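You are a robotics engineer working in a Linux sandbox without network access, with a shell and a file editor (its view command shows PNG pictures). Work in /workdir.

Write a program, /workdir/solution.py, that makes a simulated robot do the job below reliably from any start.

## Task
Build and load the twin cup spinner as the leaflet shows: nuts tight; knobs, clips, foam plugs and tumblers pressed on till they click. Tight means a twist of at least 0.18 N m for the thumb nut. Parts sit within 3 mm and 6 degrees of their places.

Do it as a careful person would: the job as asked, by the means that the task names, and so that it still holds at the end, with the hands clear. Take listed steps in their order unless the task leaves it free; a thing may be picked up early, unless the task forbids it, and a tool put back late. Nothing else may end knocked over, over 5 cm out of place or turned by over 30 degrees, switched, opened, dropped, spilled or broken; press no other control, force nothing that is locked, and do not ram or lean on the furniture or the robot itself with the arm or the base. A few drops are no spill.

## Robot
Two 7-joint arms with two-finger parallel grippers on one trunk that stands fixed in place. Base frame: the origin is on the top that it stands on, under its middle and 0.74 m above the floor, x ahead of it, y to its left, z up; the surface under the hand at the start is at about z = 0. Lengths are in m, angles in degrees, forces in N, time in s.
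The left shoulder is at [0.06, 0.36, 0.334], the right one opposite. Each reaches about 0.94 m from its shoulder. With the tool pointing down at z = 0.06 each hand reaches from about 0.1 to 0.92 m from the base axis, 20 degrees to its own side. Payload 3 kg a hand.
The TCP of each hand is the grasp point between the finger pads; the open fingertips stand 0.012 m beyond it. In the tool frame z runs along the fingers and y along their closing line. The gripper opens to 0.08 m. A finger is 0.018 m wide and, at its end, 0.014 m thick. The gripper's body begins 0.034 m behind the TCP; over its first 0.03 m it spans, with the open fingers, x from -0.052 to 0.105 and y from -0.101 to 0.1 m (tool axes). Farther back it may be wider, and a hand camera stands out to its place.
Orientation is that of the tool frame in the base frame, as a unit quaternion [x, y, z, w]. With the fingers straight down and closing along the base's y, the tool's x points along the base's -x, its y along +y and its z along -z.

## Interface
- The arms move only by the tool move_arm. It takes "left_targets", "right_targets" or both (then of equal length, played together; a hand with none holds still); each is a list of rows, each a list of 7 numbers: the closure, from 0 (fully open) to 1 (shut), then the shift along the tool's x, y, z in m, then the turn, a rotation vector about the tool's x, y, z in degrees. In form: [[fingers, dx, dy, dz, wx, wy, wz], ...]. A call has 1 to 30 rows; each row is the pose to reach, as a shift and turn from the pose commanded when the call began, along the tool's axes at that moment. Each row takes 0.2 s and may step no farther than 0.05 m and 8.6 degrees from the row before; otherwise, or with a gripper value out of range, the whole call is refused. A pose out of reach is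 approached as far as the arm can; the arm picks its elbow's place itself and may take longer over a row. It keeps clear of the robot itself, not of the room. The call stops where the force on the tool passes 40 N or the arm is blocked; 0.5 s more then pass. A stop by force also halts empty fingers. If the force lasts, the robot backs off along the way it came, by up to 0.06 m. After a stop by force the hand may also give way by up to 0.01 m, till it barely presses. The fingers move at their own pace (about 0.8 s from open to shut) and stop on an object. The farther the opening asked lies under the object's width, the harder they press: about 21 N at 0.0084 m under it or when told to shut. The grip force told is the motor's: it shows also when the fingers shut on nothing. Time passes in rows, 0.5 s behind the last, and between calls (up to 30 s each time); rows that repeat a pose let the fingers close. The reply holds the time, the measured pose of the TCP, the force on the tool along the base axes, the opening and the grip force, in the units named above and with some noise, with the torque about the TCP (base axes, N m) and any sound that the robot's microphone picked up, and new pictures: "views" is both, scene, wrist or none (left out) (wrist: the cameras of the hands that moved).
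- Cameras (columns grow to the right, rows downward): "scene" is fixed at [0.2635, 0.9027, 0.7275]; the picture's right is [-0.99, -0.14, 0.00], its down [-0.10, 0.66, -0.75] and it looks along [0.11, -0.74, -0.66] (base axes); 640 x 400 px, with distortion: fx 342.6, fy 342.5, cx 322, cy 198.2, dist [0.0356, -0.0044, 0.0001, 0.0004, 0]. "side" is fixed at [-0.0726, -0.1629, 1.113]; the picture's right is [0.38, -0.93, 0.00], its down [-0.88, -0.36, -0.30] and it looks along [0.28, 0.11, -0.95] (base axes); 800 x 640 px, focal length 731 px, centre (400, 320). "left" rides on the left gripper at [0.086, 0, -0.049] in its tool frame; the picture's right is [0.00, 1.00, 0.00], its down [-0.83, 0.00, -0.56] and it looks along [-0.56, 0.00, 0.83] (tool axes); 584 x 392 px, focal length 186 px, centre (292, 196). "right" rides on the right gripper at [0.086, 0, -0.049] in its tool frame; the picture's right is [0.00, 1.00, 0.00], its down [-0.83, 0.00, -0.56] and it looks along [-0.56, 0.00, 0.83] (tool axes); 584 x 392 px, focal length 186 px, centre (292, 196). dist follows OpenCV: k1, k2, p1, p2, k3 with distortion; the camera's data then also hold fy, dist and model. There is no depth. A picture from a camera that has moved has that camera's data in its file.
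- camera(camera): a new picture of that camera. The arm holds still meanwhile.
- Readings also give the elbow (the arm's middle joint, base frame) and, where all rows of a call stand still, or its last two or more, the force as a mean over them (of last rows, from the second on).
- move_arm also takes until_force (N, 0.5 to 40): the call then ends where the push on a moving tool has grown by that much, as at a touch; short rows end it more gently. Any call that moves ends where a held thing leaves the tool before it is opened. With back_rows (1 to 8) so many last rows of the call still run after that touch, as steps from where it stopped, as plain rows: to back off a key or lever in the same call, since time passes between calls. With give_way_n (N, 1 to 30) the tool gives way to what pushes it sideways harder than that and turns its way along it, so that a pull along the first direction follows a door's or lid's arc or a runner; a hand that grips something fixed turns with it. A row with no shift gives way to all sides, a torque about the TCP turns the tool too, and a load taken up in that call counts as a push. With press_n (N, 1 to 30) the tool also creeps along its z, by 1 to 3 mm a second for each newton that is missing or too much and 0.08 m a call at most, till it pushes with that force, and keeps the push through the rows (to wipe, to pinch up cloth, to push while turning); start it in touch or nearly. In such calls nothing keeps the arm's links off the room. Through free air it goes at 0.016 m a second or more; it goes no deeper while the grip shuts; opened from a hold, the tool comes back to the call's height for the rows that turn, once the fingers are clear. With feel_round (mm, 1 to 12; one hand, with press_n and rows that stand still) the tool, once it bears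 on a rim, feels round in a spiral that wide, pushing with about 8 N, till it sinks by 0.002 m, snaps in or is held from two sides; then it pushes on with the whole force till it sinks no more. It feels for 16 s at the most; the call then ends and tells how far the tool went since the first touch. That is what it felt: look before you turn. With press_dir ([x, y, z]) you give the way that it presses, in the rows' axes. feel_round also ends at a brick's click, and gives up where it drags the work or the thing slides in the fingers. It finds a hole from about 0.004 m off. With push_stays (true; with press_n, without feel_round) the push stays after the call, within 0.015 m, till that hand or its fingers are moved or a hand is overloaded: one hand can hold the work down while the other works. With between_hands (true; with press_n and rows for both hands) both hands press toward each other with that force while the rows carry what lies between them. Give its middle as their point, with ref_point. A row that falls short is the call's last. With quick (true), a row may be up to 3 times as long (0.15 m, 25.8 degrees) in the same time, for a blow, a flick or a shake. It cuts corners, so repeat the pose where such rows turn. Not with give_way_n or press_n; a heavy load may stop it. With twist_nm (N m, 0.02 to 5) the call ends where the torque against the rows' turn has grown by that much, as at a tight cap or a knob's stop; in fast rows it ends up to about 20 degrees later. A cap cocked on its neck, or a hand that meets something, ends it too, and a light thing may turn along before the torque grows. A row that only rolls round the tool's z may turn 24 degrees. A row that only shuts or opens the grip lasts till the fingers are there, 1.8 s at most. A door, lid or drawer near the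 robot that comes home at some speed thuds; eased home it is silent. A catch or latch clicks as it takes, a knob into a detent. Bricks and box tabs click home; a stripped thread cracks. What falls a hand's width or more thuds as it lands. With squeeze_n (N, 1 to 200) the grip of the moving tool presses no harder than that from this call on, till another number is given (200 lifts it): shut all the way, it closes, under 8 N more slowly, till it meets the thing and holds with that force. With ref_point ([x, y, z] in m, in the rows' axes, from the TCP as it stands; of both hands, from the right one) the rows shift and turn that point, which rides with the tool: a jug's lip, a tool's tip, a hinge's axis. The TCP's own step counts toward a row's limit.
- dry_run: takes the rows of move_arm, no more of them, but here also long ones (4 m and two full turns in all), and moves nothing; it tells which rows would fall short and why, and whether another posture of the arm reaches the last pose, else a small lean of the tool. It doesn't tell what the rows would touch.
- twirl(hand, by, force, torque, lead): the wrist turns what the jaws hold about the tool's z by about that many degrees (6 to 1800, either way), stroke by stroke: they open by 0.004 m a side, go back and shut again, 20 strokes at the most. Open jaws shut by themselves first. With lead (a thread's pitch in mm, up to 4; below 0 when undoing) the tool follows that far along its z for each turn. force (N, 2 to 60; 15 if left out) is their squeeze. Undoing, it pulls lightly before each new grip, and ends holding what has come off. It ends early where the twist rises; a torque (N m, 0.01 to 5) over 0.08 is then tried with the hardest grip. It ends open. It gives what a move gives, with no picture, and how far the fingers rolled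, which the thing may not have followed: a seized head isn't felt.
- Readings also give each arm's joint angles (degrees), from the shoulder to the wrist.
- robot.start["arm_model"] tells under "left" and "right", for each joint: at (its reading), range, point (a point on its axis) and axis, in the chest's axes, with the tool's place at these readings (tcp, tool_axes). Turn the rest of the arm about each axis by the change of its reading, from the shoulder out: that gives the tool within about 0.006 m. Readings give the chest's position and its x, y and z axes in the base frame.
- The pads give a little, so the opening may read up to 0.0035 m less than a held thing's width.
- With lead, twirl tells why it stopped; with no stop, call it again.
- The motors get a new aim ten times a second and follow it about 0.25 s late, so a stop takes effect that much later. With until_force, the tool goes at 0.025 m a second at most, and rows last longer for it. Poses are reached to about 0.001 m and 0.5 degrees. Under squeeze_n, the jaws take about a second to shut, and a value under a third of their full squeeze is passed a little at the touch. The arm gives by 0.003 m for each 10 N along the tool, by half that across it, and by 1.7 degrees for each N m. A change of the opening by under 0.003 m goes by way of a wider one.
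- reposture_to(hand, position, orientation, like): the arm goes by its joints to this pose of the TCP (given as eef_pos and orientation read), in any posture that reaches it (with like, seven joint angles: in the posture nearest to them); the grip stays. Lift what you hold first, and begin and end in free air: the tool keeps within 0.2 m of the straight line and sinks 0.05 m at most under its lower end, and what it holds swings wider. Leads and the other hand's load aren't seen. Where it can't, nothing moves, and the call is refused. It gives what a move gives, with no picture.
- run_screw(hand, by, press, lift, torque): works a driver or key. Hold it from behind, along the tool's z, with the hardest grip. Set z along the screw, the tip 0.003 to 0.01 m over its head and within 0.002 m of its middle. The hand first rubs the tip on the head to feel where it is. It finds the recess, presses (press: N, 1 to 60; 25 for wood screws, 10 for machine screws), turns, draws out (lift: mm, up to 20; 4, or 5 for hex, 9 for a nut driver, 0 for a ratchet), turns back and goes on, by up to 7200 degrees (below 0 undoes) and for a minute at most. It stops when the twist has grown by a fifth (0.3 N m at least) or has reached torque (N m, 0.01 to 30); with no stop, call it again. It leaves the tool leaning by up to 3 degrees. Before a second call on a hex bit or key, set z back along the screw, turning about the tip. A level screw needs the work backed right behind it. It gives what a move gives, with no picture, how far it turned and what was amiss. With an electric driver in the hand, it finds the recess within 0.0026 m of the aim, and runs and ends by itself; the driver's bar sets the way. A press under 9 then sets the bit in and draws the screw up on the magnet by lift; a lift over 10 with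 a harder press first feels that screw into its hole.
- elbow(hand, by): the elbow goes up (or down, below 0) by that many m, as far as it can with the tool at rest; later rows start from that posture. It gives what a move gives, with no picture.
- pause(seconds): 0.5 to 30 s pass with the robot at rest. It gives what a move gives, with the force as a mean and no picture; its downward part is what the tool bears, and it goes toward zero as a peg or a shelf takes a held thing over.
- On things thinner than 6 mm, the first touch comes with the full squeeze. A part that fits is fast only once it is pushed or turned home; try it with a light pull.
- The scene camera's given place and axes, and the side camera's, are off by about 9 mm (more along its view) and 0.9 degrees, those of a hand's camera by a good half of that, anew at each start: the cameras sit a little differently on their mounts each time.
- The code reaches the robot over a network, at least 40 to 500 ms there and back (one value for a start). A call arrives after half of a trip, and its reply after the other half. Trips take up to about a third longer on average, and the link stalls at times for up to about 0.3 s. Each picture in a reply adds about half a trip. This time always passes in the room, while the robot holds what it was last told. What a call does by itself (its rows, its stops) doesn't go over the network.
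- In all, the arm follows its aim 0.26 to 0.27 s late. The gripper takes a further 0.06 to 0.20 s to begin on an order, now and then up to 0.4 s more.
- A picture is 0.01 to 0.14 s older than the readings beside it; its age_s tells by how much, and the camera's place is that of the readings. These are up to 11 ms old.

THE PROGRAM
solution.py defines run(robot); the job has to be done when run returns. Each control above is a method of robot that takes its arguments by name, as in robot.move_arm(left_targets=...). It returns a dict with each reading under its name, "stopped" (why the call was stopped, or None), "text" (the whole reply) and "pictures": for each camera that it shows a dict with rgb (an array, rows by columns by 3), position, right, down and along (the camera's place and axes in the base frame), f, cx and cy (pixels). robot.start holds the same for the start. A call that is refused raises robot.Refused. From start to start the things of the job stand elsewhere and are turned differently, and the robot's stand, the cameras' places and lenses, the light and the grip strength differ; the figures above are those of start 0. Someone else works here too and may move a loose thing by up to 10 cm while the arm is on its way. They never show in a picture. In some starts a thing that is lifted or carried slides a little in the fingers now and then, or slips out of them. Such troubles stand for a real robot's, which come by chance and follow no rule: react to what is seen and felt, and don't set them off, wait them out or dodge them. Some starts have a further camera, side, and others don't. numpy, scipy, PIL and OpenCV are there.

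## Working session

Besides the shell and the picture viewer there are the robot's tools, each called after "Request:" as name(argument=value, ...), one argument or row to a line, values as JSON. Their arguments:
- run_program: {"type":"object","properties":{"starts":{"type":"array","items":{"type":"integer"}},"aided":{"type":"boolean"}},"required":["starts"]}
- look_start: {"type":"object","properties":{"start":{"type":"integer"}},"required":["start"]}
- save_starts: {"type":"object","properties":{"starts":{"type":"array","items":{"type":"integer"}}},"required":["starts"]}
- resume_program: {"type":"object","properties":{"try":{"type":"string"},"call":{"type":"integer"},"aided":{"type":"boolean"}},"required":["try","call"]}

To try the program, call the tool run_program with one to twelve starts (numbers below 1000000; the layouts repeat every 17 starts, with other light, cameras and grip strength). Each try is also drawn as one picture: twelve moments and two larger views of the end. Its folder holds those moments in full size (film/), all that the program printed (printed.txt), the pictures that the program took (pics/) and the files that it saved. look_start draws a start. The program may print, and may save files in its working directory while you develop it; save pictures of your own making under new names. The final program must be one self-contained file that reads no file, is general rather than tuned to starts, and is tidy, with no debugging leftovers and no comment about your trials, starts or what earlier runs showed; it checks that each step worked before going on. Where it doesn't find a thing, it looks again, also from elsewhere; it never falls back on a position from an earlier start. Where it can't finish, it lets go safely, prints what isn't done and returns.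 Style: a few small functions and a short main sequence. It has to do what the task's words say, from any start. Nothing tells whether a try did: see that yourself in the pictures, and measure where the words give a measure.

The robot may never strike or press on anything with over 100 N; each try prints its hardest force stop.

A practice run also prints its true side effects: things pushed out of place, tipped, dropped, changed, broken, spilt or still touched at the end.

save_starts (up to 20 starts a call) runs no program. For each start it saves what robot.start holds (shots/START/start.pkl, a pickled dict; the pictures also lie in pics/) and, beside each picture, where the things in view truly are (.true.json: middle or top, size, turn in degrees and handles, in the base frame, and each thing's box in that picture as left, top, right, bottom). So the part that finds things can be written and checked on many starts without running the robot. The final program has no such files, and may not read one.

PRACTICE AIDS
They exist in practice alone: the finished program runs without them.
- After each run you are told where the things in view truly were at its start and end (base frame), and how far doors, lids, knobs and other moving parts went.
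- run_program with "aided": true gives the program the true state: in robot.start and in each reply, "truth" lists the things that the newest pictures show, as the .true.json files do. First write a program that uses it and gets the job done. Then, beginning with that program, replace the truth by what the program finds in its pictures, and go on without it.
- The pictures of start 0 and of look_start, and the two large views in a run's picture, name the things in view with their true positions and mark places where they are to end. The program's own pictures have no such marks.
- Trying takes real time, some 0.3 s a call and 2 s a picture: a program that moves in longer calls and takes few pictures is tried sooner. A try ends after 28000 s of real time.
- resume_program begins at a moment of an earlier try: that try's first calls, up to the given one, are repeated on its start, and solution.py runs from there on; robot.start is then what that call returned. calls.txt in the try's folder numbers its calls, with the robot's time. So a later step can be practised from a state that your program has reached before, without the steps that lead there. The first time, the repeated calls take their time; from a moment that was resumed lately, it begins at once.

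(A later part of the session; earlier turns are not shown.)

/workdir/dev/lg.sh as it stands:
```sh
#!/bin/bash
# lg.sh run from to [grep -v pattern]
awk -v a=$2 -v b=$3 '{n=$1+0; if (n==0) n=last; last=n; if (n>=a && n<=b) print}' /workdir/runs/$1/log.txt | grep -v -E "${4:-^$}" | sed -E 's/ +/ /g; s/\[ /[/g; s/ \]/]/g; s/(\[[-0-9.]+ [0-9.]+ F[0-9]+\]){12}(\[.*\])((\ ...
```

Request:
run_program(
  starts=[34,35,36,38,39,42,43,45,48,50],
  aided=true,
)

```text
start 34: the program ran to its end; ended at 2392 s after 1131 calls; force stops 0; side effects: twin arm1 is still touched; picture: runs/034_start34/film.png
truly, at the start (base frame, m): spinner base plate middle [0.29, 0.096, 0.01], turned -97.0 degrees; support bridge middle [0.272, 0.49, 0.021], turned -97.0 degrees; spinner motor middle [0.209, 0.377, 0.048], turned -98.0 degrees; bearing saddle middle [0.471, 0.437, 0.015], turned -81.0 degrees; drip tray middle [0.165, -0.223, 0.008], turned -94.0 degrees; pink collar arm middle [0.411, -0.25, 0.027], turned 178.0 degrees; spinner motor middle [0.323, 0.382, 0.048], turned -73.0 degrees; bearing saddle middle [0.549, 0.404, 0.015], turned -91.0 degrees; drip tray middle [0.3, -0.225, 0.008], turned -77.0 degrees; green collar arm middle [0.469, -0.252, 0.027], turned -2.0 degrees; speed knob middle [0.395, 0.336, 0.009], turned -102.0 degrees; keeper clip middle [0.492, 0.333, 0.027], turned -70.0 degrees; pink foam plug middle [0.248, -0.354, 0.064], turned -84.0 degrees; black skinny tumbler middle [0.343, -0.444, 0.065], turned -110.0 degrees; speed knob middle [0.392, 0.429, 0.009], turned -91.0 degrees; keeper clip middle [0.477, 0.392, 0.027], turned -84.0 degrees
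truly, at the end (base frame, m): spinner base plate middle [0.306, 0.124, 0.01], turned -98.0 degrees; support bridge middle [0.309, 0.139, 0.028], turned 82.0 degrees; spinner motor middle [0.263, 0.255, 0.055], turned -98.0 degrees; bearing saddle middle [0.368, 0.13, 0.056], turned 82.0 degrees; drip tray middle [0.234, 0.033, 0.015], turned 82.0 degrees; pink collar arm middle [0.411, -0.25, 0.027], turned 178.0 degrees; spinner motor middle [0.382, 0.239, 0.055], turned -98.0 degrees; bearing saddle middle [0.249, 0.147, 0.056], turned 82.0 degrees; drip tray middle [0.352, 0.017, 0.015], turned -97.0 degrees; green collar arm middle [0.172, 0.777, 0.539], turned 99.0 degrees; speed knob middle [0.261, 0.241, 0.102], turned -66.0 degrees; keeper clip middle [0.492, 0.333, 0.027], turned -70.0 degrees; pink foam plug middle [0.248, -0.354, 0.064], turned -84.0 degrees; black skinny tumbler middle [0.343, -0.444, 0.065], turned -110.0 degrees; speed knob middle [0.381, 0.225, 0.102], turned -130.0 degrees; keeper clip middle [0.477, 0.392, 0.027], turned -84.0 degrees
step 13 cpu 167 MB 346 | 2@117 right arm fell short | 2@125 right arm fell short | 13@961 green arm did not go home | 13@996 green arm is lost | 13@1028 green arm is lost | 13@1061 green arm is lost | 13@1094 green arm is lost | 13@1127 Stopped: the green arm is lost. Not done: green arm, pink arm, clip, clip, green plug, pink plug, white tumbler, black tumbler

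start 35: the program ran to its end; ended at 748 s after 401 calls; force stops 0; side effects: none; picture: runs/034_start35/film.png
truly, at the start (base frame, m): spinner base plate middle [0.288, 0.081, 0.01], turned -76.0 degrees; support bridge middle [0.31, 0.501, 0.021], turned -86.0 degrees; spinner motor middle [0.218, 0.377, 0.048], turned -62.0 degrees; bearing saddle middle [0.469, 0.437, 0.015], turned -106.0 degrees; drip tray middle [0.183, -0.233, 0.008], turned -109.0 degrees; pink collar arm middle [0.446, -0.23, 0.027], turned -178.0 degrees; spinner motor middle [0.321, 0.4, 0.048], turned -89.0 degrees; bearing saddle middle [0.485, 0.504, 0.015], turned -115.0 degrees; drip tray middle [0.325, -0.227, 0.008], turned -80.0 degrees; green collar arm middle [0.504, -0.228, 0.027], turned 2.0 degrees; speed knob middle [0.482, 0.2, 0.009], turned -110.0 degrees; keeper clip middle [0.483, 0.313, 0.027], turned -87.0 degrees; pink foam plug middle [0.247, -0.373, 0.064], turned -128.0 degrees; black skinny tumbler middle [0.333, -0.444, 0.065], turned -108.0 degrees; speed knob middle [0.4, 0.394, 0.009], turned -102.0 degrees; keeper clip middle [0.513, 0.379, 0.027], turned -129.0 degrees
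truly, at the end (base frame, m): spinner base plate middle [0.326, 0.084, 0.01], turned -89.0 degrees; support bridge middle [0.327, 0.099, 0.028], turned 91.0 degrees; spinner motor middle [0.264, 0.207, 0.055], turned -89.0 degrees; bearing saddle middle [0.469, 0.437, 0.015], turned -106.0 degrees; drip tray middle [0.183, -0.233, 0.008], turned -109.0 degrees; pink collar arm middle [0.446, -0.23, 0.027], turned -178.0 degrees; spinner motor middle [0.384, 0.209, 0.055], turned -89.0 degrees; bearing saddle middle [0.485, 0.504, 0.015], turned -115.0 degrees; drip tray middle [0.325, -0.227, 0.008], turned -80.0 degrees; green collar arm middle [0.504, -0.228, 0.027], turned 2.0 degrees; speed knob middle [0.482, 0.2, 0.009], turned -110.0 degrees; keeper clip middle [0.483, 0.313, 0.027], turned -87.0 degrees; pink foam plug middle [0.247, -0.373, 0.064], turned -128.0 degrees; black skinny tumbler middle [0.333, -0.444, 0.065], turned -108.0 degrees; speed knob middle [0.4, 0.394, 0.009], turned -102.0 degrees; keeper clip middle [0.513, 0.379, 0.027], turned -129.0 degrees
step 5 cpu 102 MB 306 | 5@357 left arm fell short | 5@362 left arm fell short | 5@367 left arm fell short | 5@372 left arm fell short | 5@377 left arm fell short | 5@382 Stopped: the left arm fell short. Not done: nut, nut, knob, knob, saddle, saddle, tray, tray, green arm, pink arm, clip, clip, green plug, pink plug,

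start 36: the program ran to its end; ended at 1864 s after 995 calls; force stops 0; side effects: none; picture: runs/034_start36/film.png
truly, at the start (base frame, m): spinner base plate middle [0.354, -0.407, 0.01], turned -90.0 degrees; support bridge middle [0.193, 0.001, 0.021], turned -91.0 degrees; spinner motor middle [0.18, -0.185, 0.048], turned -68.0 degrees; bearing saddle middle [0.505, -0.021, 0.015], turned -94.0 degrees; drip tray middle [0.122, -0.699, 0.008], turned -77.0 degrees; pink collar arm middle [0.451, -0.744, 0.027], turned 176.0 degrees; spinner motor middle [0.353, -0.127, 0.048], turned -86.0 degrees; bearing saddle middle [0.486, 0.035, 0.015], turned -93.0 degrees; drip tray middle [0.265, -0.72, 0.008], turned -75.0 degrees; green collar arm middle [0.509, -0.748, 0.027], turned -4.0 degrees; speed knob middle [0.291, -0.129, 0.009], turned -58.0 degrees; keeper clip middle [0.511, -0.165, 0.027], turned -99.0 degrees; pink foam plug middle [0.166, -0.826, 0.064], turned -65.0 degrees; black skinny tumbler middle [0.224, -0.938, 0.065], turned -120.0 degrees; speed knob middle [0.425, -0.124, 0.009], turned -114.0 degrees; keeper clip middle [0.597, -0.148, 0.027], turned -74.0 degrees
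truly, at the end (base frame, m): spinner base plate middle [0.343, -0.405, 0.01], turned -87.0 degrees; support bridge middle [0.341, -0.39, 0.028], turned -87.0 degrees; spinner motor middle [0.396, -0.279, 0.055], turned -88.0 degrees; bearing saddle middle [0.401, -0.387, 0.056], turned -87.0 degrees; drip tray middle [0.122, -0.699, 0.008], turned -77.0 degrees; pink collar arm middle [0.451, -0.744, 0.027], turned 176.0 degrees; spinner motor middle [0.277, -0.285, 0.055], turned -87.0 degrees; bearing saddle middle [0.33, -0.151, 0.015], turned -180.0 degrees; drip tray middle [0.265, -0.72, 0.008], turned -75.0 degrees; green collar arm middle [0.509, -0.748, 0.027], turned -4.0 degrees; speed knob middle [0.277, -0.299, 0.102], turned -86.0 degrees; keeper clip middle [0.511, -0.165, 0.027], turned -99.0 degrees; pink foam plug middle [0.166, -0.826, 0.064], turned -65.0 degrees; black skinny tumbler middle [0.224, -0.938, 0.065], turned -120.0 degrees; speed knob middle [0.396, -0.293, 0.102], turned -111.0 degrees; keeper clip middle [0.597, -0.148, 0.027], turned -74.0 degrees
step 10 cpu 123 MB 332 | 5@543 right arm took another posture | 5@547 right arm took another posture | 10@946 left arm fell short | 10@950 left arm fell short | 10@954 left arm fell short | 10@958 left arm fell short | 10@962 left arm fell short | 10@966 Stopped: the left arm fell short. Not done: saddle, tray, tray, green arm, pink arm, clip, clip, green plug, pink plug, white tumbler, black tumbler

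start 38: the program ran to its end; ended at 2129 s after 1086 calls; force stops 0; side effects: none; picture: runs/034_start38/film.png
truly, at the start (base frame, m): spinner base plate middle [0.349, -0.422, 0.01], turned -98.0 degrees; support bridge middle [0.313, 0.004, 0.021], turned -95.0 degrees; spinner motor middle [0.203, -0.139, 0.048], turned -93.0 degrees; bearing saddle middle [0.567, -0.048, 0.015], turned -99.0 degrees; drip tray middle [0.161, -0.728, 0.008], turned -55.0 degrees; pink collar arm middle [0.441, -0.754, 0.027], turned -176.0 degrees; spinner motor middle [0.302, -0.119, 0.048], turned -102.0 degrees; bearing saddle middle [0.575, 0.001, 0.015], turned -102.0 degrees; drip tray middle [0.285, -0.732, 0.008], turned -99.0 degrees; green collar arm middle [0.499, -0.75, 0.027], turned 4.0 degrees; speed knob middle [0.394, -0.153, 0.009], turned -109.0 degrees; keeper clip middle [0.559, -0.167, 0.027], turned -99.0 degrees; pink foam plug middle [0.155, -0.861, 0.064], turned -77.0 degrees; black skinny tumbler middle [0.193, -0.955, 0.065], turned -108.0 degrees; speed knob middle [0.439, -0.19, 0.009], turned -68.0 degrees; keeper clip middle [0.491, -0.147, 0.027], turned -88.0 degrees
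truly, at the end (base frame, m): spinner base plate middle [0.348, -0.42, 0.01], turned -98.0 degrees; support bridge middle [0.35, -0.405, 0.028], turned 82.0 degrees; spinner motor middle [0.307, -0.289, 0.055], turned -98.0 degrees; drip tray middle [0.393, -0.529, 0.015], turned -98.0 degrees; pink collar arm middle [0.289, -0.413, 0.068], turned 69.0 degrees; spinner motor middle [0.426, -0.307, 0.055], turned -98.0 degrees; drip tray middle [0.275, -0.51, 0.015], turned 82.0 degrees; green collar arm middle [0.408, -0.431, 0.068], turned 82.0 degrees; speed knob middle [0.424, -0.321, 0.102], turned -119.0 degrees; keeper clip middle [0.291, -0.396, 0.062], turned -98.0 degrees; pink foam plug middle [0.278, -0.495, 0.067], turned 171.0 degrees; black skinny tumbler middle [0.276, -0.506, 0.067], turned -5.0 degrees; speed knob middle [0.305, -0.303, 0.102], turned -109.0 degrees; keeper clip middle [0.409, -0.414, 0.062], turned -98.0 degrees; green foam plug middle [0.396, -0.513, 0.067], turned -7.0 degrees; white skinny tumbler middle [0.394, -0.525, 0.067], turned -5.0 degrees
step 20 cpu 179 MB 346 | 20@1081 The spinner is built and loaded.

start 39: the program ran to its end; ended at 2166 s after 1045 calls; force stops 0; side effects: none; picture: runs/034_start39/film.png
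truly, at the start (base frame, m): spinner base plate middle [0.348, -0.414, 0.01], turned -76.0 degrees; support bridge middle [0.285, -0.008, 0.021], turned -80.0 degrees; spinner motor middle [0.184, -0.116, 0.048], turned -100.0 degrees; bearing saddle middle [0.428, -0.039, 0.015], turned -93.0 degrees; drip tray middle [0.146, -0.671, 0.008], turned -82.0 degrees; pink collar arm middle [0.413, -0.744, 0.027], turned 176.0 degrees; spinner motor middle [0.346, -0.119, 0.048], turned -93.0 degrees; bearing saddle middle [0.544, 0.03, 0.015], turned -91.0 degrees; drip tray middle [0.256, -0.715, 0.008], turned -109.0 degrees; green collar arm middle [0.471, -0.748, 0.027], turned -4.0 degrees; speed knob middle [0.438, -0.17, 0.009], turned -89.0 degrees; keeper clip middle [0.527, -0.166, 0.027], turned -61.0 degrees; pink foam plug middle [0.168, -0.873, 0.064], turned -57.0 degrees; black skinny tumbler middle [0.435, -0.974, 0.065], turned -112.0 degrees; speed knob middle [0.412, -0.099, 0.009], turned -78.0 degrees; keeper clip middle [0.514, -0.09, 0.027], turned -103.0 degrees
truly, at the end (base frame, m): spinner base plate middle [0.345, -0.38, 0.01], turned -80.0 degrees; support bridge middle [0.342, -0.365, 0.028], turned -80.0 degrees; spinner motor middle [0.382, -0.247, 0.055], turned -80.0 degrees; bearing saddle middle [0.283, -0.375, 0.056], turned -80.0 degrees; drip tray middle [0.304, -0.488, 0.015], turned -79.0 degrees; pink collar arm middle [0.291, -0.416, 0.056], turned 108.0 degrees; spinner motor middle [0.264, -0.268, 0.055], turned -79.0 degrees; bearing saddle middle [0.401, -0.354, 0.056], turned -80.0 degrees; drip tray middle [0.422, -0.468, 0.015], turned -79.0 degrees; green collar arm middle [0.405, -0.377, 0.063], turned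 117.0 degrees; speed knob middle [0.266, -0.282, 0.102], turned -126.0 degrees; keeper clip middle [0.527, -0.166, 0.027], turned -61.0 degrees; pink foam plug middle [0.168, -0.873, 0.064], turned -57.0 degrees; black skinny tumbler middle [0.435, -0.974, 0.065], turned -112.0 degrees; speed knob middle [0.384, -0.26, 0.102], turned -70.0 degrees; keeper clip middle [0.514, -0.09, 0.027], turned -103.0 degrees
step 14 cpu 179 MB 332 | 13@747 green arm did not go home | 13@763 green arm did not go home | 13@801 green arm did not go home | 13@817 green arm did not go home | 13@836 green arm is not where it was | 14@893 right hand met something | 14@923 pink arm is not in its place | 14@952 pink arm is lost | 14@982 pink arm is lost | 14@1012 pink arm is lost | 14@1042 Stopped: the pink arm is lost. Not done: pink arm, clip, clip, green plug, pink plug, white tumbler, black tumbler

start 42: the program ran to its end; ended at 2079 s after 886 calls; force stops 0; side effects: none; picture: runs/034_start42/film.png
truly, at the start (base frame, m): spinner base plate middle [0.365, -0.32, 0.01], turned -98.0 degrees; support bridge middle [0.308, 0.109, 0.021], turned -91.0 degrees; spinner motor middle [0.184, 0.006, 0.048], turned -90.0 degrees; bearing saddle middle [0.548, 0.013, 0.015], turned -102.0 degrees; pink collar arm middle [0.449, -0.631, 0.027], turned -180.0 degrees; spinner motor middle [0.334, -0.014, 0.048], turned -100.0 degrees; bearing saddle middle [0.457, 0.152, 0.015], turned -125.0 degrees; drip tray middle [0.357, -0.612, 0.008], turned -77.0 degrees; green collar arm middle [0.507, -0.63, 0.027], turned 0.0 degrees; speed knob middle [0.415, -0.049, 0.009], turned -87.0 degrees; keeper clip middle [0.485, -0.057, 0.027], turned -109.0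 degrees; pink foam plug middle [0.24, -0.759, 0.064], turned -65.0 degrees; black skinny tumbler middle [0.391, -0.872, 0.065], turned -124.0 degrees; speed knob middle [0.401, 0.025, 0.009], turned -84.0 degrees; keeper clip middle [0.478, 0.009, 0.027], turned -77.0 degrees; green foam plug middle [0.364, -0.743, 0.064], turned -86.0 degrees
truly, at the end (base frame, m): spinner base plate middle [0.343, -0.321, 0.01], turned -92.0 degrees; support bridge middle [0.343, -0.306, 0.028], turned 88.0 degrees; spinner motor middle [0.288, -0.195, 0.055], turned -92.0 degrees; bearing saddle middle [0.284, -0.304, 0.056], turned -92.0 degrees; drip tray middle [0.399, -0.423, 0.015], turned -92.0 degrees; pink collar arm middle [0.449, -0.631, 0.027], turned -180.0 degrees; spinner motor middle [0.407, -0.2, 0.055], turned -92.0 degrees; bearing saddle middle [0.403, -0.308, 0.056], turned -94.0 degrees; drip tray middle [0.279, -0.419, 0.015], turned 89.0 degrees; green collar arm middle [0.269, -0.638, 0.014], turned 133.0 degrees; speed knob middle [0.407, -0.214, 0.102], turned -106.0 degrees; keeper clip middle [0.485, -0.057, 0.027], turned -109.0 degrees; pink foam plug middle [0.24, -0.759, 0.064], turned -65.0 degrees; black skinny tumbler middle [0.391, -0.872, 0.065], turned -124.0 degrees; speed knob middle [0.287, -0.209, 0.102], turned -132.0 degrees; keeper clip middle [0.478, 0.009, 0.027], turned -77.0 degrees
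step 13 cpu 149 MB 333 | 3@123 bridge is not where it was | 13@755 green arm did not go home | 13@761 slid green arm [-4.  0.  3.] 0.0 was 0.29 | 13@772 green arm did not go home | 13@778 slid green arm [-2.4  0.   0.6] 0.8 was 0.40 | 13@814 green arm did not go home | 13@819 slid green arm [0.  0.  0.6] -8.2 was 0.42 | 13@819 way for the green arm has changed | 13@834 green arm did not go home | 13@866 slid green arm [-0.8  0.  -0.2] 0.8 was 0.33 | 13@872 Stopped: the green arm did not go home. Not done: green arm, pink arm, clip, clip, green plug, pink plug, white tumbler, black tumbler

start 43: the program ran to its end; ended at 237 s after 144 calls; force stops 0; side effects: none; picture: runs/034_start43/film.png
truly, at the start (base frame, m): spinner base plate middle [0.358, -0.41, 0.01], turned -85.0 degrees; support bridge middle [0.297, 0.003, 0.021], turned -97.0 degrees; spinner motor middle [0.163, -0.105, 0.048], turned -79.0 degrees; bearing saddle middle [0.423, -0.035, 0.015], turned -56.0 degrees; drip tray middle [0.141, -0.643, 0.008], turned -56.0 degrees; pink collar arm middle [0.456, -0.755, 0.027], turned 173.0 degrees; spinner motor middle [0.29, -0.11, 0.048], turned -98.0 degrees; bearing saddle middle [0.517, 0.044, 0.015], turned -79.0 degrees; drip tray middle [0.289, -0.711, 0.008], turned -58.0 degrees; green collar arm middle [0.514, -0.762, 0.027], turned -7.0 degrees; speed knob middle [0.392, -0.158, 0.009], turned -67.0 degrees; keeper clip middle [0.489, -0.177, 0.027], turned -81.0 degrees; pink foam plug middle [0.273, -0.853, 0.064], turned -96.0 degrees; black skinny tumbler middle [0.186, -0.885, 0.065], turned -100.0 degrees; speed knob middle [0.472, -0.086, 0.009], turned -111.0 degrees; keeper clip middle [0.526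, -0.084, 0.027], turned -80.0 degrees
truly, at the end (base frame, m): spinner base plate middle [0.358, -0.41, 0.01], turned -85.0 degrees; support bridge middle [0.297, 0.003, 0.021], turned -97.0 degrees; spinner motor middle [0.27, -0.12, 0.048], turned 0.0 degrees; bearing saddle middle [0.423, -0.035, 0.015], turned -56.0 degrees; drip tray middle [0.141, -0.643, 0.008], turned -56.0 degrees; pink collar arm middle [0.456, -0.755, 0.027], turned 173.0 degrees; spinner motor middle [0.407, -0.282, 0.055], turned -85.0 degrees; bearing saddle middle [0.517, 0.044, 0.015], turned -79.0 degrees; drip tray middle [0.289, -0.711, 0.008], turned -58.0 degrees; green collar arm middle [0.514, -0.762, 0.027], turned -7.0 degrees; speed knob middle [0.392, -0.158, 0.009], turned -67.0 degrees; keeper clip middle [0.489, -0.177, 0.027], turned -81.0 degrees; pink foam plug middle [0.273, -0.853, 0.064], turned -96.0 degrees; black skinny tumbler middle [0.186, -0.885, 0.065], turned -100.0 degrees; speed knob middle [0.472, -0.086, 0.009], turned -111.0 degrees; keeper clip middle [0.526, -0.084, 0.027], turned -80.0 degrees
step 2 cpu 47 MB 351 | 0@13 Looking from elsewhere: no free way for the left arm | 2@102 left arm fell short | 2@106 left arm fell short | 2@110 left arm fell short | 2@114 left arm fell short | 2@118 left arm fell short | 2@122 Stopped: the left arm fell short. Not done: motor, bridge, nut, nut, nut, knob, knob, saddle, saddle, tray, tray, green arm, pink arm, clip, clip, gre

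start 45: the program ran to its end; ended at 2031 s after 861 calls; force stops 0; side effects: none; picture: runs/034_start45/film.png
truly, at the start (base frame, m): spinner base plate middle [0.364, -0.222, 0.01], turned -76.0 degrees; support bridge middle [0.198, 0.191, 0.021], turned -101.0 degrees; spinner motor middle [0.158, 0.062, 0.048], turned -112.0 degrees; bearing saddle middle [0.57, 0.039, 0.015], turned -66.0 degrees; drip tray middle [0.198, -0.534, 0.008], turned -86.0 degrees; pink collar arm middle [0.471, -0.548, 0.027], turned 171.0 degrees; spinner motor middle [0.328, 0.095, 0.048], turned -94.0 degrees; bearing saddle middle [0.553, 0.19, 0.015], turned -102.0 degrees; drip tray middle [0.339, -0.522, 0.008], turned -117.0 degrees; green collar arm middle [0.529, -0.558, 0.027], turned -9.0 degrees; speed knob middle [0.44, 0.015, 0.009], turned -106.0 degrees; keeper clip middle [0.509, 0.044, 0.027], turned -94.0 degrees; pink foam plug middle [0.241, -0.665, 0.064], turned -100.0 degrees; black skinny tumbler middle [0.289, -0.753, 0.065], turned -54.0 degrees; speed knob middle [0.438, 0.134, 0.009], turned -92.0 degrees; keeper clip middle [0.527, 0.103, 0.027], turned -78.0 degrees
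truly, at the end (base frame, m): spinner base plate middle [0.363, -0.22, 0.01], turned -76.0 degrees; support bridge middle [0.359, -0.206, 0.028], turned -76.0 degrees; spinner motor middle [0.274, -0.115, 0.055], turned -76.0 degrees; bearing saddle middle [0.302, -0.221, 0.056], turned 104.0 degrees; drip tray middle [0.33, -0.332, 0.015], turned -76.0 degrees; pink collar arm middle [0.471, -0.548, 0.027], turned 171.0 degrees; spinner motor middle [0.391, -0.086, 0.055], turned -76.0 degrees; bearing saddle middle [0.418, -0.191, 0.056], turned 104.0 degrees; drip tray middle [0.446, -0.302, 0.015], turned -76.0 degrees; green collar arm middle [0.568, 0.121, 0.014], turned 70.0 degrees; speed knob middle [0.394, -0.099, 0.102], turned -125.0 degrees; keeper clip middle [0.332, 0.061, 0.027], turned 0.0 degrees; pink foam plug middle [0.241, -0.665, 0.064], turned -100.0 degrees; black skinny tumbler middle [0.289, -0.753, 0.065], turned -54.0 degrees; speed knob middle [0.278, -0.129, 0.102], turned -139.0 degrees; keeper clip middle [0.448, 0.209, 0.027], turned 0.0 degrees
step 13 cpu 147 MB 332 | 13@751 green arm did not go home | 13@757 slid green arm [-12.    0.   -6.6] -2.3 was 0.25 | 13@757 way for the green arm has changed | 13@770 green arm did not go home | 13@777 slid green arm [-2.4  0.   0.6] 1.5 was 0.35 | 13@792 green arm is not where it was | 13@818 slid green arm [-0.8  0.   0.6] -6.0 was 0.33 | 13@835 green arm did not go home | 13@843 slid green arm [0.  0.  1.4] -2.2 was 0.34 | 13@844 Stopped: the left hand met something. Not done: green arm, pink arm, clip, clip, green plug, pink plug, white tumbler, black tumbler

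start 48: the program ran to its end; ended at 772 s after 347 calls; force stops 0; side effects: none; picture: runs/034_start48/film.png
truly, at the start (base frame, m): spinner base plate middle [0.291, -0.273, 0.01], turned -78.0 degrees; support bridge middle [0.237, 0.158, 0.021], turned -94.0 degrees; spinner motor middle [0.147, 0.047, 0.048], turned -75.0 degrees; bearing saddle middle [0.53, 0.009, 0.015], turned -91.0 degrees; drip tray middle [0.18, -0.59, 0.008], turned -85.0 degrees; pink collar arm middle [0.382, -0.581, 0.027], turned 177.0 degrees; spinner motor middle [0.276, 0.028, 0.048], turned -75.0 degrees; bearing saddle middle [0.489, 0.178, 0.015], turned -78.0 degrees; drip tray middle [0.273, -0.584, 0.008], turned -101.0 degrees; green collar arm middle [0.441, -0.584, 0.027], turned -3.0 degrees; speed knob middle [0.398, -0.016, 0.009], turned -86.0 degrees; keeper clip middle [0.45, -0.017, 0.027], turned -101.0 degrees; pink foam plug middle [0.116, -0.726, 0.064], turned -94.0 degrees; black skinny tumbler middle [0.256, -0.813, 0.065], turned -112.0 degrees; speed knob middle [0.353, -0.015, 0.009], turned -105.0 degrees; keeper clip middle [0.432, 0.066, 0.027], turned -74.0 degrees
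truly, at the end (base frame, m): spinner base plate middle [0.308, -0.264, 0.01], turned -82.0 degrees; support bridge middle [0.305, -0.25, 0.028], turned -83.0 degrees; spinner motor middle [0.233, -0.15, 0.055], turned -83.0 degrees; bearing saddle middle [0.53, 0.009, 0.015], turned -91.0 degrees; drip tray middle [0.18, -0.59, 0.008], turned -85.0 degrees; pink collar arm middle [0.382, -0.581, 0.027], turned 177.0 degrees; spinner motor middle [0.351, -0.134, 0.055], turned -82.0 degrees; bearing saddle middle [0.489, 0.178, 0.015], turned -78.0 degrees; drip tray middle [0.273, -0.584, 0.008], turned -101.0 degrees; green collar arm middle [0.441, -0.584, 0.027], turned -3.0 degrees; speed knob middle [0.398, -0.016, 0.009], turned -86.0 degrees; keeper clip middle [0.452, -0.017, 0.027], turned -100.0 degrees; pink foam plug middle [0.116, -0.726, 0.064], turned -94.0 degrees; black skinny tumbler middle [0.256, -0.813, 0.065], turned -112.0 degrees; speed knob middle [0.353, -0.015, 0.009], turned -105.0 degrees; keeper clip middle [0.432, 0.066, 0.027], turned -74.0 degrees
step 5 cpu 76 MB 347 | 5@279 right hand met something | 5@303 right hand met something | 5@310 right hand met something | 5@317 right hand met something | 5@324 right hand met something | 5@332 Stopped: the right hand met something. Not done: nut, nut, knob, knob, saddle, saddle, tray, tray, green arm, pink arm, clip, clip, green plug, pink p

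start 50: the program ran to its end; ended at 705 s after 363 calls; force stops 0; side effects: none; picture: runs/034_start50/film.png
truly, at the start (base frame, m): spinner base plate middle [0.363, -0.219, 0.01], turned -83.0 degrees; support bridge middle [0.212, 0.203, 0.021], turned -98.0 degrees; spinner motor middle [0.215, 0.089, 0.048], turned -68.0 degrees; bearing saddle middle [0.511, 0.17, 0.015], turned -100.0 degrees; drip tray middle [0.206, -0.525, 0.008], turned -80.0 degrees; pink collar arm middle [0.454, -0.54, 0.027], turned 168.0 degrees; spinner motor middle [0.349, 0.095, 0.048], turned -81.0 degrees; bearing saddle middle [0.549, 0.231, 0.015], turned -70.0 degrees; drip tray middle [0.313, -0.514, 0.008], turned -77.0 degrees; green collar arm middle [0.511, -0.553, 0.027], turned -12.0 degrees; speed knob middle [0.42, 0.035, 0.009], turned -96.0 degrees; keeper clip middle [0.478, 0.033, 0.027], turned -83.0 degrees; pink foam plug middle [0.233, -0.676, 0.064], turned -111.0 degrees; black skinny tumbler middle [0.341, -0.731, 0.065], turned -122.0 degrees; speed knob middle [0.535, 0.026, 0.009], turned -118.0 degrees; keeper clip middle [0.47, 0.12, 0.027], turned -100.0 degrees
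truly, at the end (base frame, m): spinner base plate middle [0.363, -0.218, 0.01], turned -83.0 degrees; support bridge middle [0.361, -0.204, 0.028], turned -82.0 degrees; spinner motor middle [0.407, -0.089, 0.055], turned -83.0 degrees; bearing saddle middle [0.511, 0.17, 0.015], turned -100.0 degrees; drip tray middle [0.206, -0.525, 0.008], turned -80.0 degrees; pink collar arm middle [0.454, -0.54, 0.027], turned 168.0 degrees; spinner motor middle [0.288, -0.103, 0.055], turned -83.0 degrees; bearing saddle middle [0.549, 0.231, 0.015], turned -70.0 degrees; drip tray middle [0.313, -0.514, 0.008], turned -77.0 degrees; green collar arm middle [0.511, -0.553, 0.027], turned -12.0 degrees; speed knob middle [0.42, 0.035, 0.009], turned -96.0 degrees; keeper clip middle [0.477, 0.035, 0.027], turned -87.0 degrees; pink foam plug middle [0.233, -0.676, 0.064], turned -111.0 degrees; black skinny tumbler middle [0.341, -0.731, 0.065], turned -122.0 degrees; speed knob middle [0.535, 0.026, 0.009], turned -118.0 degrees; keeper clip middle [0.47, 0.12, 0.027], turned -100.0 degrees
step 5 cpu 81 MB 349 | 5@278 nut is not where it was | 5@308 nut has left the fingers | 5@309 right arm stopped: stopped in row 1 (right hand): the held thing left the tool; the commanded pose is now the measured one | 5@329 slid nut [0.  0.  5.4] 0.0 was -0.08 | 5@332 right hand met something | 5@340 right hand met something | 5@347 Stopped: the right hand met something. Not done: nut, nut, knob, knob, saddle, saddle, tray, tray, green arm, pink arm, clip, clip, green plug, pink p | 5@352 slid nut [ 0.  0. -1.] 1.5 was 0.51
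```

```bash
cd /workdir; sort -n /tmp/mem.log | tail -1; grep '== step' runs/034_start38/log.txt | awk '{print $1,$2,$5,$7,$8}' | tr '\n' '|'; echo; grep -h cinch runs/034*/log.txt | sed -E 's/.*\]([0-9]+ [0-9]+ +cinch)/\1/' | awk '{print $4,$5,$6}' | tr '\n' '|'; echo; W=170 dev/lg.sh 034_start38 838 2000 'spot|plate|== step|mounted|taken|hold'
```

```text
1671
52 82 0 cpu 32|52 82 1 motor cpu|81 142 2 motor cpu|112 189 3 bridge cpu|146 243 4 nut cpu|169 280 4 cpu 50|357 667 5 nut cpu|394 719 5 cpu 63|472 954 6 nut cpu|504 1002 6 cpu 73|633 1305 7 knob cpu|660 1349 8 knob cpu|688 1396 9 saddle cpu|724 1460 10 saddle cpu|754 1510 11 tray cpu|783 1560 12 tray cpu|809 1604 13 green arm|843 1676 14 pink arm|871 1738 15 clip cpu|912 1799 16 clip cpu|955 1882 17 green plug|985 1940 18 pink plug|1013 1995 19 white tumbler|1041 2051 20 black tumbler|
True 2 0.28|True 1 0.24|True 8 0.3|True 1 0.36|False 9 -0.01|False 9 0.0|False 9 -0.05|False 9 -0.01|False 9 0.02|False 9 0.0|False 9 0.05|False 9 -0.02|False 9 0.03|False 9 0.03|False 9 0.0|False 9 0.02|False 9 -0.07|False 9 0.02|False 9 0.02|False 9 0.02|False 9 0.0|True 6 0.25|True 3 0.32|True 5 0.31|True 1 0.42|True 2 0.24|True 3 0.26|True 4 0.49|True 1 0.28|True 4 0.26|True 1 0.43|True 3 0.32|True 4 0.33|True 2 0.35|True 1 0.31|True 1 0.31|True 4 0.36|True 1 0.29|
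838 1672 push 6 left 1.0 side [0. -0.1 -0.6] F [4.9 1.4 0.4] T [-8. -14. -18.] 
843 1676 seated True green arm [0.4 -1.4 0.7/-0.3] [1.6 1.6] 0.82 true[0.3 -1.6 0.0]
843 1676 take pink arm right cost 50 tilt 15 gap 46 width 30 at [14.5 0. 0.]
853 1695 mount pink arm right cost 162 tilt 15 gap 37 width 30 at [14.5 0. 0.]
864 1720 push 4 left 21.1 side [-0. -0.3 0.5] F [5.7 1.2 2.7] T [-1. 1. -8.] 
865 1723 push 6 left 21.0 side [-0. -0.4 0.5] F [5.1 0.9 2.] T [-1. -3. -5.] 
866 1723 ~ move_arm stopped in row 14 (right hand): it sank and bears again, or is held from two sides; the commanded pose is now 
866 1734 push 6 {'feel_round': 4} left -0.1 side [-0. -1.1 -1.7] F [0.9 -0.5 0.1] T [2. 2. -1.] 
871 1738 seated True pink arm [-0.6 -0.2 0.0/-0.7] [0.6 1.3] 0.77 true[-0.8 -0.9 0.0]
871 1738 take clip right cost 35 tilt 30 gap 53 width 46 at [0. 0. 44.]
881 1757 mount clip right cost 41 tilt 30 gap 53 width 46 at [0. 0. 44.]
899 1780 ~ move_arm heard: snap None
900 1785 push 4 left 0.0 side [1.7 0.5 0.] F [-1.2 -5.1 4.1] T [2. 16. -1.] CLICK
901 1787 push 12 left 0.0 side [1.7 0.5 0.] F [0.2 -6.2 12.2] T [1. 14. 0.] 
906 1792 seated False clip [-0.3 2.4 -3.0/-0.2] [3.6 1.3] 0.88 true[-0.8 -0.4 0.5]
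912 1799 seated True clip [-0.5 0.2 -1.7/0.0] [1.8 0.3] 0.81 true[-0.9 -0.4 0.5]
912 1799 take clip left cost 11 tilt 30 gap 62 width 46 at [0. 0. 44.]
924 1824 mount clip left cost 43 tilt 30 gap 53 width 46 at [0. 0. 44.]
938 1854 push 4 left 5.6 side [-0.2 -0.3 0.] F [-0.9 -0.4 3.1] T [-5. -3. -2.] 
939 1856 push 12 left 5.5 side [-0.5 -0.2 0.] F [-1.2 -0.7 11.6] T [-24. 6. -2.] 
940 1856 ~ move_arm heard: snap stopped in row 7 (left hand): it sank and bears again, or is held from two sides; the commanded pose is now th
940 1859 push 12 {'feel_round': 4} left -0.2 side [1.1 0.5 0.] F [1.8 -0.1 0.7] T [-4. 1. -1.] CLICK
945 1863 seated False clip [-0.8 2.7 -3.3/0.4] [3.9 1.8] 0.78 true[-0.2 0.1 0.5]
955 1882 seated True clip [-0.7 0.3 -1.8/0.5] [2. 0.6] 0.89 true[-0.2 0.0 0.5]
955 1882 take green plug right cost 2 tilt 75 gap 62 width 46 at [0. 0. 83.]
967 1906 mount green plug right cost 7 tilt -33 gap 53 width 46 at [0. 0. 83.]
977 1928 ~ move_arm heard: snap None
978 1933 push 4 left 1.2 side [0. 0.3 -0.8] F [3.1 -0.1 -0.6] T [-1. -4. 4.] CLICK
979 1934 push 12 left 1.1 side [0. 0.4 -1.1] F [13.9 -1. 0.2] T [1. -2. 7.] 
985 1940 seated True green plug [0.2 0.7 0.9/-0.3] [0.8 0.7] 0.73 
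985 1940 take pink plug right cost 13 tilt -30 gap 62 width 46 at [0. 0. 100.]
994 1960 mount pink plug right cost 18 tilt 61 gap 53 width 46 at [0. 0. 100.]
1005 1980 ~ move_arm heard: snap None
1006 1987 push 4 left 0.6 side [-0. 0.3 -0.4] F [4. 0.3 -1.] T [0. 5. -3.] CLICK
1007 1989 push 12 left 0.5 side [0. -0.1 -0.8] F [13.1 0.2 0.] T [0. 4. 8.] 
1013 1995 seated True pink plug [0.2 -1.1 0.6/-0.7] [1.5 0.8] 0.69 true[0.1 -1.9 -1.0]
1013 1995 take white tumbler right cost 1 tilt 45 gap 69 width 53 at [0. 0. 116.]
1022 2008 mount white tumbler right cost 23 tilt -52 gap 60 width 53 at [0. 0. 116.]
1033 2035 ~ move_arm heard: snap None
1034 2043 push 4 left 1.7 side [0. 0.1 -0.8] F [3.5 0.7 -1.2] T [1. 2. -3.] CLICK
1035 2045 push 12 left 1.8 side [-0. -0.5 -1.5] F [11.7 -1. -0.6] T [0. 4. 9.] 
1041 2051 seated True white tumbler [0.2 -0.5 1.5/0.0] [0.7 1.6] 0.77 
1041 2051 take black tumbler right cost 1 tilt 45 gap 69 width 53 at [0. 0. 116.]
1051 2066 mount black tumbler right cost 29 tilt -45 gap 60 width 53 at [0. 0. 116.]
1066 2101 ~ move_arm heard: snap None
1067 2105 push 4 left -1.0 side [-0. 0.4 -0.4] F [3.6 -0.1 -1.4] T [-0. 2. 13.] CLICK
1068 2107 push 12 left -1.1 side [0. -0.4 -1.1] F [11.4 -2.3 -1.4] T [-3. 15. 14.] 
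1074 2113 seated False black tumbler [0.7 2.9 0.0/0.2] [3.1 0.4] 0.87 true[0.6 0.7 -1.0]
1081 2125 seated True black tumbler [0.3 1.3 -0.3/0.1] [2.1 1.1] 0.93 true[0.7 0.4 -1.0]
1081 2125 PRINT The spinner is built and loaded.
```

View /workdir/runs/034_start38/film.png

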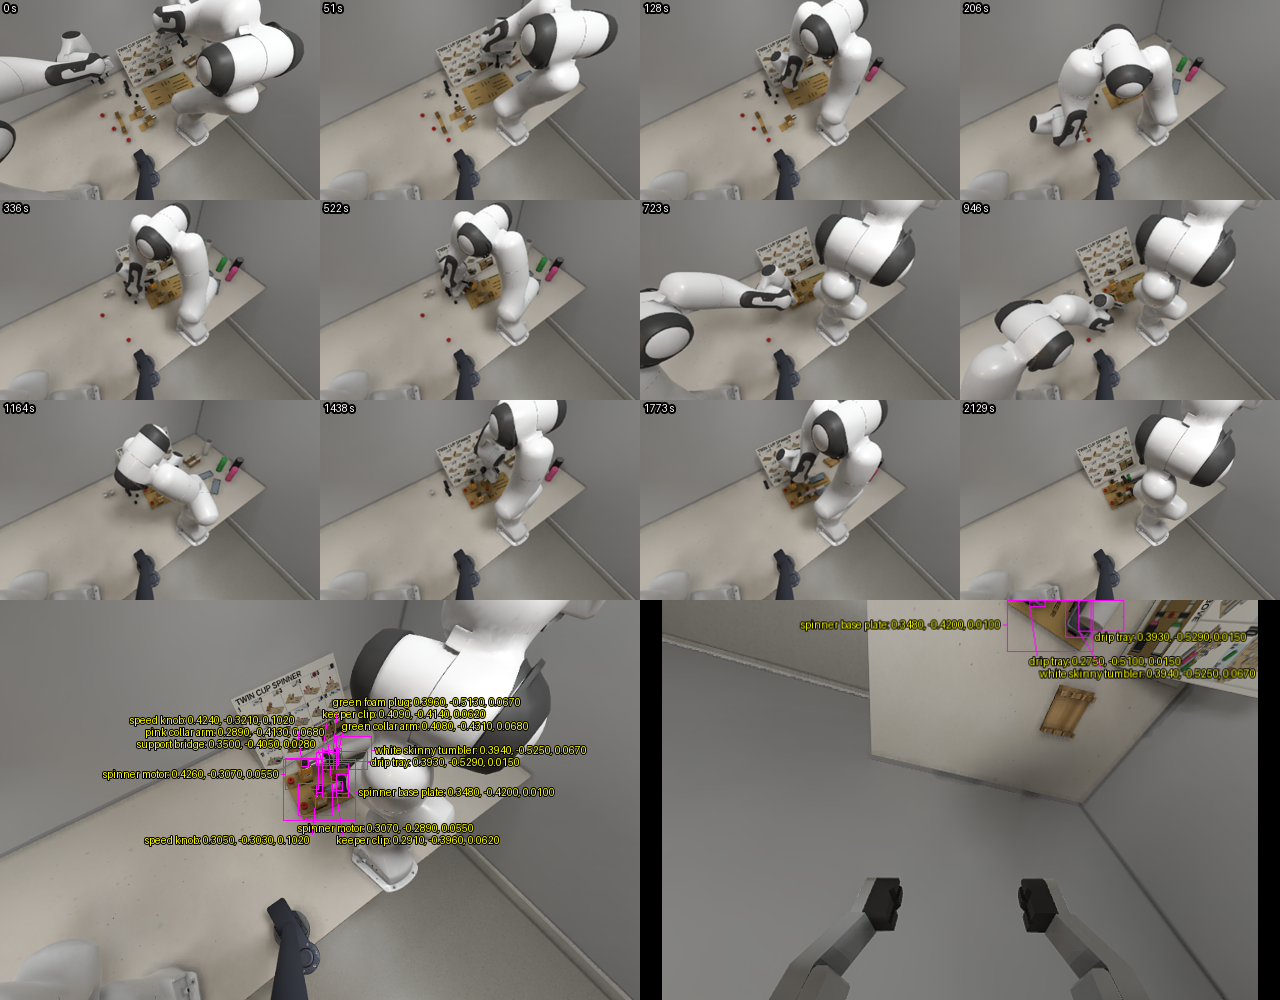

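```bash
cd /workdir; for s in 34 35 36 43; do echo "-- $s"; grep -B3 -m1 SHORT runs/034_start$s/log.txt | grep -v -E 'plate|spot|hold' | sed -E 's/ +/ /g; s/\[ /[/g' | cut -c1-330; grep SHORT runs/034_start$s/log.txt | sed -n '2p;6p' | sed -E 's/ +/ /g; s/\[ /[/g' | cut -c1-330; done; echo; W=200 dev/lg.sh 034_start36 536 552 'plate|spot|hold'; echo; W=200 dev/lg.sh 034_start48 255 312 'mounted'
```

```text
-- 34
107 221 == step 2 install motor cpu 41
107 221 take motor right cost 110 tilt -15 gap 60 width 44 at [14. 22. 82.]
117 238 SHORT by [0.5 -0.1 -99.6] [0.1 -0.3 0. ] of [0.2 0.3 -106.7] q [32. 77. 82. 69. -61. 84. -73.] [32. 77. 82. 69. -61. 83. -73.] F [0.7 -0.1 0.1] 1: the arm would meet the other arm; short by 0.099 m and 0.0 degrees; no clear posture reaches the last pose
125 246 SHORT by [0.4 0.5 -99. ] [0. -0.3 -0. ] of [0.7 0.5 -105.8] q [32. 76. 82. 69. -60. 83. -73.] [32. 77. 82. 69. -60. 83. -73.] F [0. 0.1 -0.6] 1: the arm would meet the other arm; short by 0.098 m and 0.0 degrees; no clear posture reaches the last pose
-- 35
350 677 seated True nut [-0.4 -0.4 1.3/-0.0] [1.4 0.3] 0.84 
350 677 == step 5 tighten cpu 64
350 677 strokes nut left cost 223 tilt -27 gap 32 width 25 at [0. 0. 18.] sweep 30
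357 694 SHORT by [-45.8 6.7 -24.4] [8.3 8.3 7.1] of [-58.7 7.9 -30.2] q [68. -39. -49. 170. 133. -8. -179.] [71. -40. -51. 170. 131. -11. -179.] F [0.5 -0.3 -0.4] 1: the arm would meet the robot's body; short by 0.052 m and 14.0 degrees; no clear posture reaches the last 
362 703 SHORT by [-21.7 3.9 -14.4] [3.8 4.4 3.4] of [-22.6 4.2 -14.5] q [71. -40. -51. 170. 131. -11. -179.] [71. -40. -51. 170. 131. -11. -179.] F [-0.1 0.1 0.3] 1: the arm would meet the robot's body; short by 0.026 m and 7.0 degrees; no clear posture reaches the last p
382 742 SHORT by [-22.2 4. -14.4] [3.7 4.4 3.5] of [-22.2 4.1 -14.4] q [71. -40. -51. 170. 131. -11. -179.] [71. -40. -51. 170. 131. -11. -179.] F [0. -0.2 -0.2] 1: the arm would meet the robot's body; short by 0.026 m and 7.0 degrees; no clear posture reaches the last p
-- 36
939 1811 taken gap 36.0 grip 23.1 F [-0.2 0.2 0. ] slid [-0.1 0. 0.7]
939 1811 mount saddle left cost 46 tilt 15 gap 43 width 36 at [0. 0. 26.]
946 1821 SHORT by [-12.1 -5.9 -5.5] [-0.2 -0.3 3.1] of [-76. -33.9 -30.2] q [28. 59. 56. 80. -55. 52. -156.] [34. 64. 59. 76. -58. 55. -166.] F [0.2 -0.1 -0.4] 1: the arm would meet the other arm; short by 0.014 m and 3.0 degrees; no clear posture reaches the last pose
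950 1824 SHORT by [-12.1 -5.8 -4.8] [-0.2 -0.2 3.1] of [-12.1 -5.8 -4.8] q [34. 64. 59. 76. -58. 55. -166.] [34. 64. 59. 76. -58. 55. -166.] F [0.3 0.2 -0.4] 1: the arm would meet the other arm; short by 0.014 m and 3.0 degrees; no clear posture reaches the last pose
966 1837 SHORT by [-12.1 -5.8 -4.8] [-0.2 -0.2 3.1] of [-12.1 -5.8 -4.8] q [34. 64. 59. 76. -58. 55. -166.] [34. 64. 59. 76. -58. 55. -166.] F [-0.4 -0.8 0. ] 1: the arm would meet the other arm; short by 0.014 m and 3.0 degrees; no clear posture reaches the last pose
-- 43
96 190 taken gap 47.9 grip 21.8 F [0.6 -0.6 -2.2] slid [0.1 0. 0.1]
96 190 mount motor left cost 17 tilt 0 gap 55 width 48 at [14. 0. 70.]
102 198 SHORT by [-7.2 -4.9 -2.2] [0.8 -0.3 0.4] of [-59.8 -43.3 -14.6] q [45. 33. 27. 93. -26. 59. -2.] [47. 38. 30. 88. -22. 60. -2.] F [0.1 0.4 -3. ] 1: the arm would meet the other arm; short by 0.009 m and 1.0 degrees; no clear posture reaches the last pose
106 201 SHORT by [-7.1 -5. -2.1] [0.8 -0.6 0.4] of [-7.1 -5. -2.1] q [47. 38. 30. 88. -22. 60. -2.] [47. 38. 30. 88. -22. 60. -2.] F [0.3 -0.7 -2.6] 1: the arm would meet the other arm; short by 0.009 m and 1.0 degrees; no clear posture reaches the last pose
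122 214 SHORT by [-7.1 -5. -2.1] [0.8 -0.6 0.4] of [-7.1 -5. -2.1] q [47. 38. 30. 88. -22. 60. -2.] [47. 38. 30. 88. -22. 60. -2.] F [0.5 -0.1 -1.7] 1: the arm would meet the other arm; short by 0.009 m and 1.0 degrees; no clear posture reaches the last pose

536 886 seated True nut [-0.6 -0.3 -0.6/-0.1] [0.8 1.2] 0.46 
536 886 == step 5 tighten cpu 65
536 886 strokes nut right cost 92 tilt 63 gap 32 width 25 at [0. 0. 21.5] sweep 60
543 908 PRINT Trying again: the right arm took another posture
543 908 strokes nut right cost 162 tilt 63 gap 32 width 25 at [0. 0. 21.5] sweep 60
547 916 PRINT Trying again: the right arm took another posture
547 916 strokes nut left cost 143 tilt 36 gap 32 width 25 at [0. 0. 21.5] sweep 60

265 614 == step 5 install nut cpu 58
267 618 take nut right cost 1 tilt -27 gap 41 width 25 at [0. 0. 21.5]
270 629 spot nut [0.5 0.3 0.0/-0.4] like 0.85 fit [1.0 0.7 0.2/-0.8] 
272 633 spot nut [0.3 0.3 0.0/-0.3] like 0.84 fit [0.5 0.5 0.1/-0.7] 
276 638 taken gap 24.7 grip 36.3 F [0. -0.5 -1.] slid [-0.9 0. 0.5]
276 638 mount nut right cost 16 tilt -27 gap 32 width 25 at [0. 0. 21.5]
278 641 hold 46 0.77 gap 24.7 
278 641 plate [0.1 -0.3 0.0/0.1] fit [0.1 -0.6 0.2/0.2] found 0.72 true[-0.2 0.2 0.0]
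279 641 ~ move_arm stopped in row 4 (right hand): the held thing left the tool; the commanded pose is now the measured one
279 646 PRINT Trying again: the right hand met something
280 648 seek nut [226.3 -103.6 55.8]
289 664 <nut 0.56>
289 664 found [225.8 -104.5 10.2] [0. 0. -0.2] 
289 664 take nut right cost 4 tilt 27 gap 41 width 25 at [0. 0. 21.5]
292 672 spot nut [0.0 0.1 0.0/-0.2] like 0.89 fit [0.0 0.2 0.1/-0.3] 
294 675 spot nut [0.3 0.0 0.0/0.0] like 0.8 fit [0.7 0.0 0.1/0.1] 
298 681 taken gap 24.5 grip 35.9 F [0.9 -0.2 -0.3] slid [-0.6 0. 0.]
298 681 mount nut right cost 44 tilt 27 gap 32 width 25 at [0. 0. 21.5]
300 684 hold 31 0.75 gap 24.5 
300 684 plate [-0.2 0.0 0.0/0.0] fit [-0.3 0.1 0.2/0.0] found 0.72 true[0.0 0.1 0.0]
302 689 hold 31 0.66 gap 24.5 
302 689 plate [-0.1 0.0 0.0/-0.0] fit [-0.2 0.0 0.4/-0.1] found 0.68 true[0.1 0.1 0.0]
303 689 ~ move_arm stopped in row 1 (right hand): the force on the tool changed by as much as was asked; the commanded pose now l
303 691 PRINT Trying again: the right hand met something
305 694 mount nut right cost 59 tilt 27 gap 32 width 25 at [-0.5 0. 21.8]
307 696 hold 31 0.75 gap 24.1 
307 696 plate [0.0 0.1 0.0/0.1] fit [0.1 0.1 0.1/0.1] found 0.68 true[0.1 0.1 0.0]
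309 701 hold 31 0.70 gap 24.1 
309 701 plate [0.0 0.0 0.0/0.0] fit [0.0 0.0 0.3/0.1] found 0.64 true[0.1 0.1 0.0]
310 701 ~ move_arm stopped in row 1 (right hand): the force on the tool changed by as much as was asked; the commanded pose now l
310 703 PRINT Trying again: the right hand met something
312 706 mount nut right cost 97 tilt 27 gap 32 width 25 at [-0.5 0. 21.8]
```

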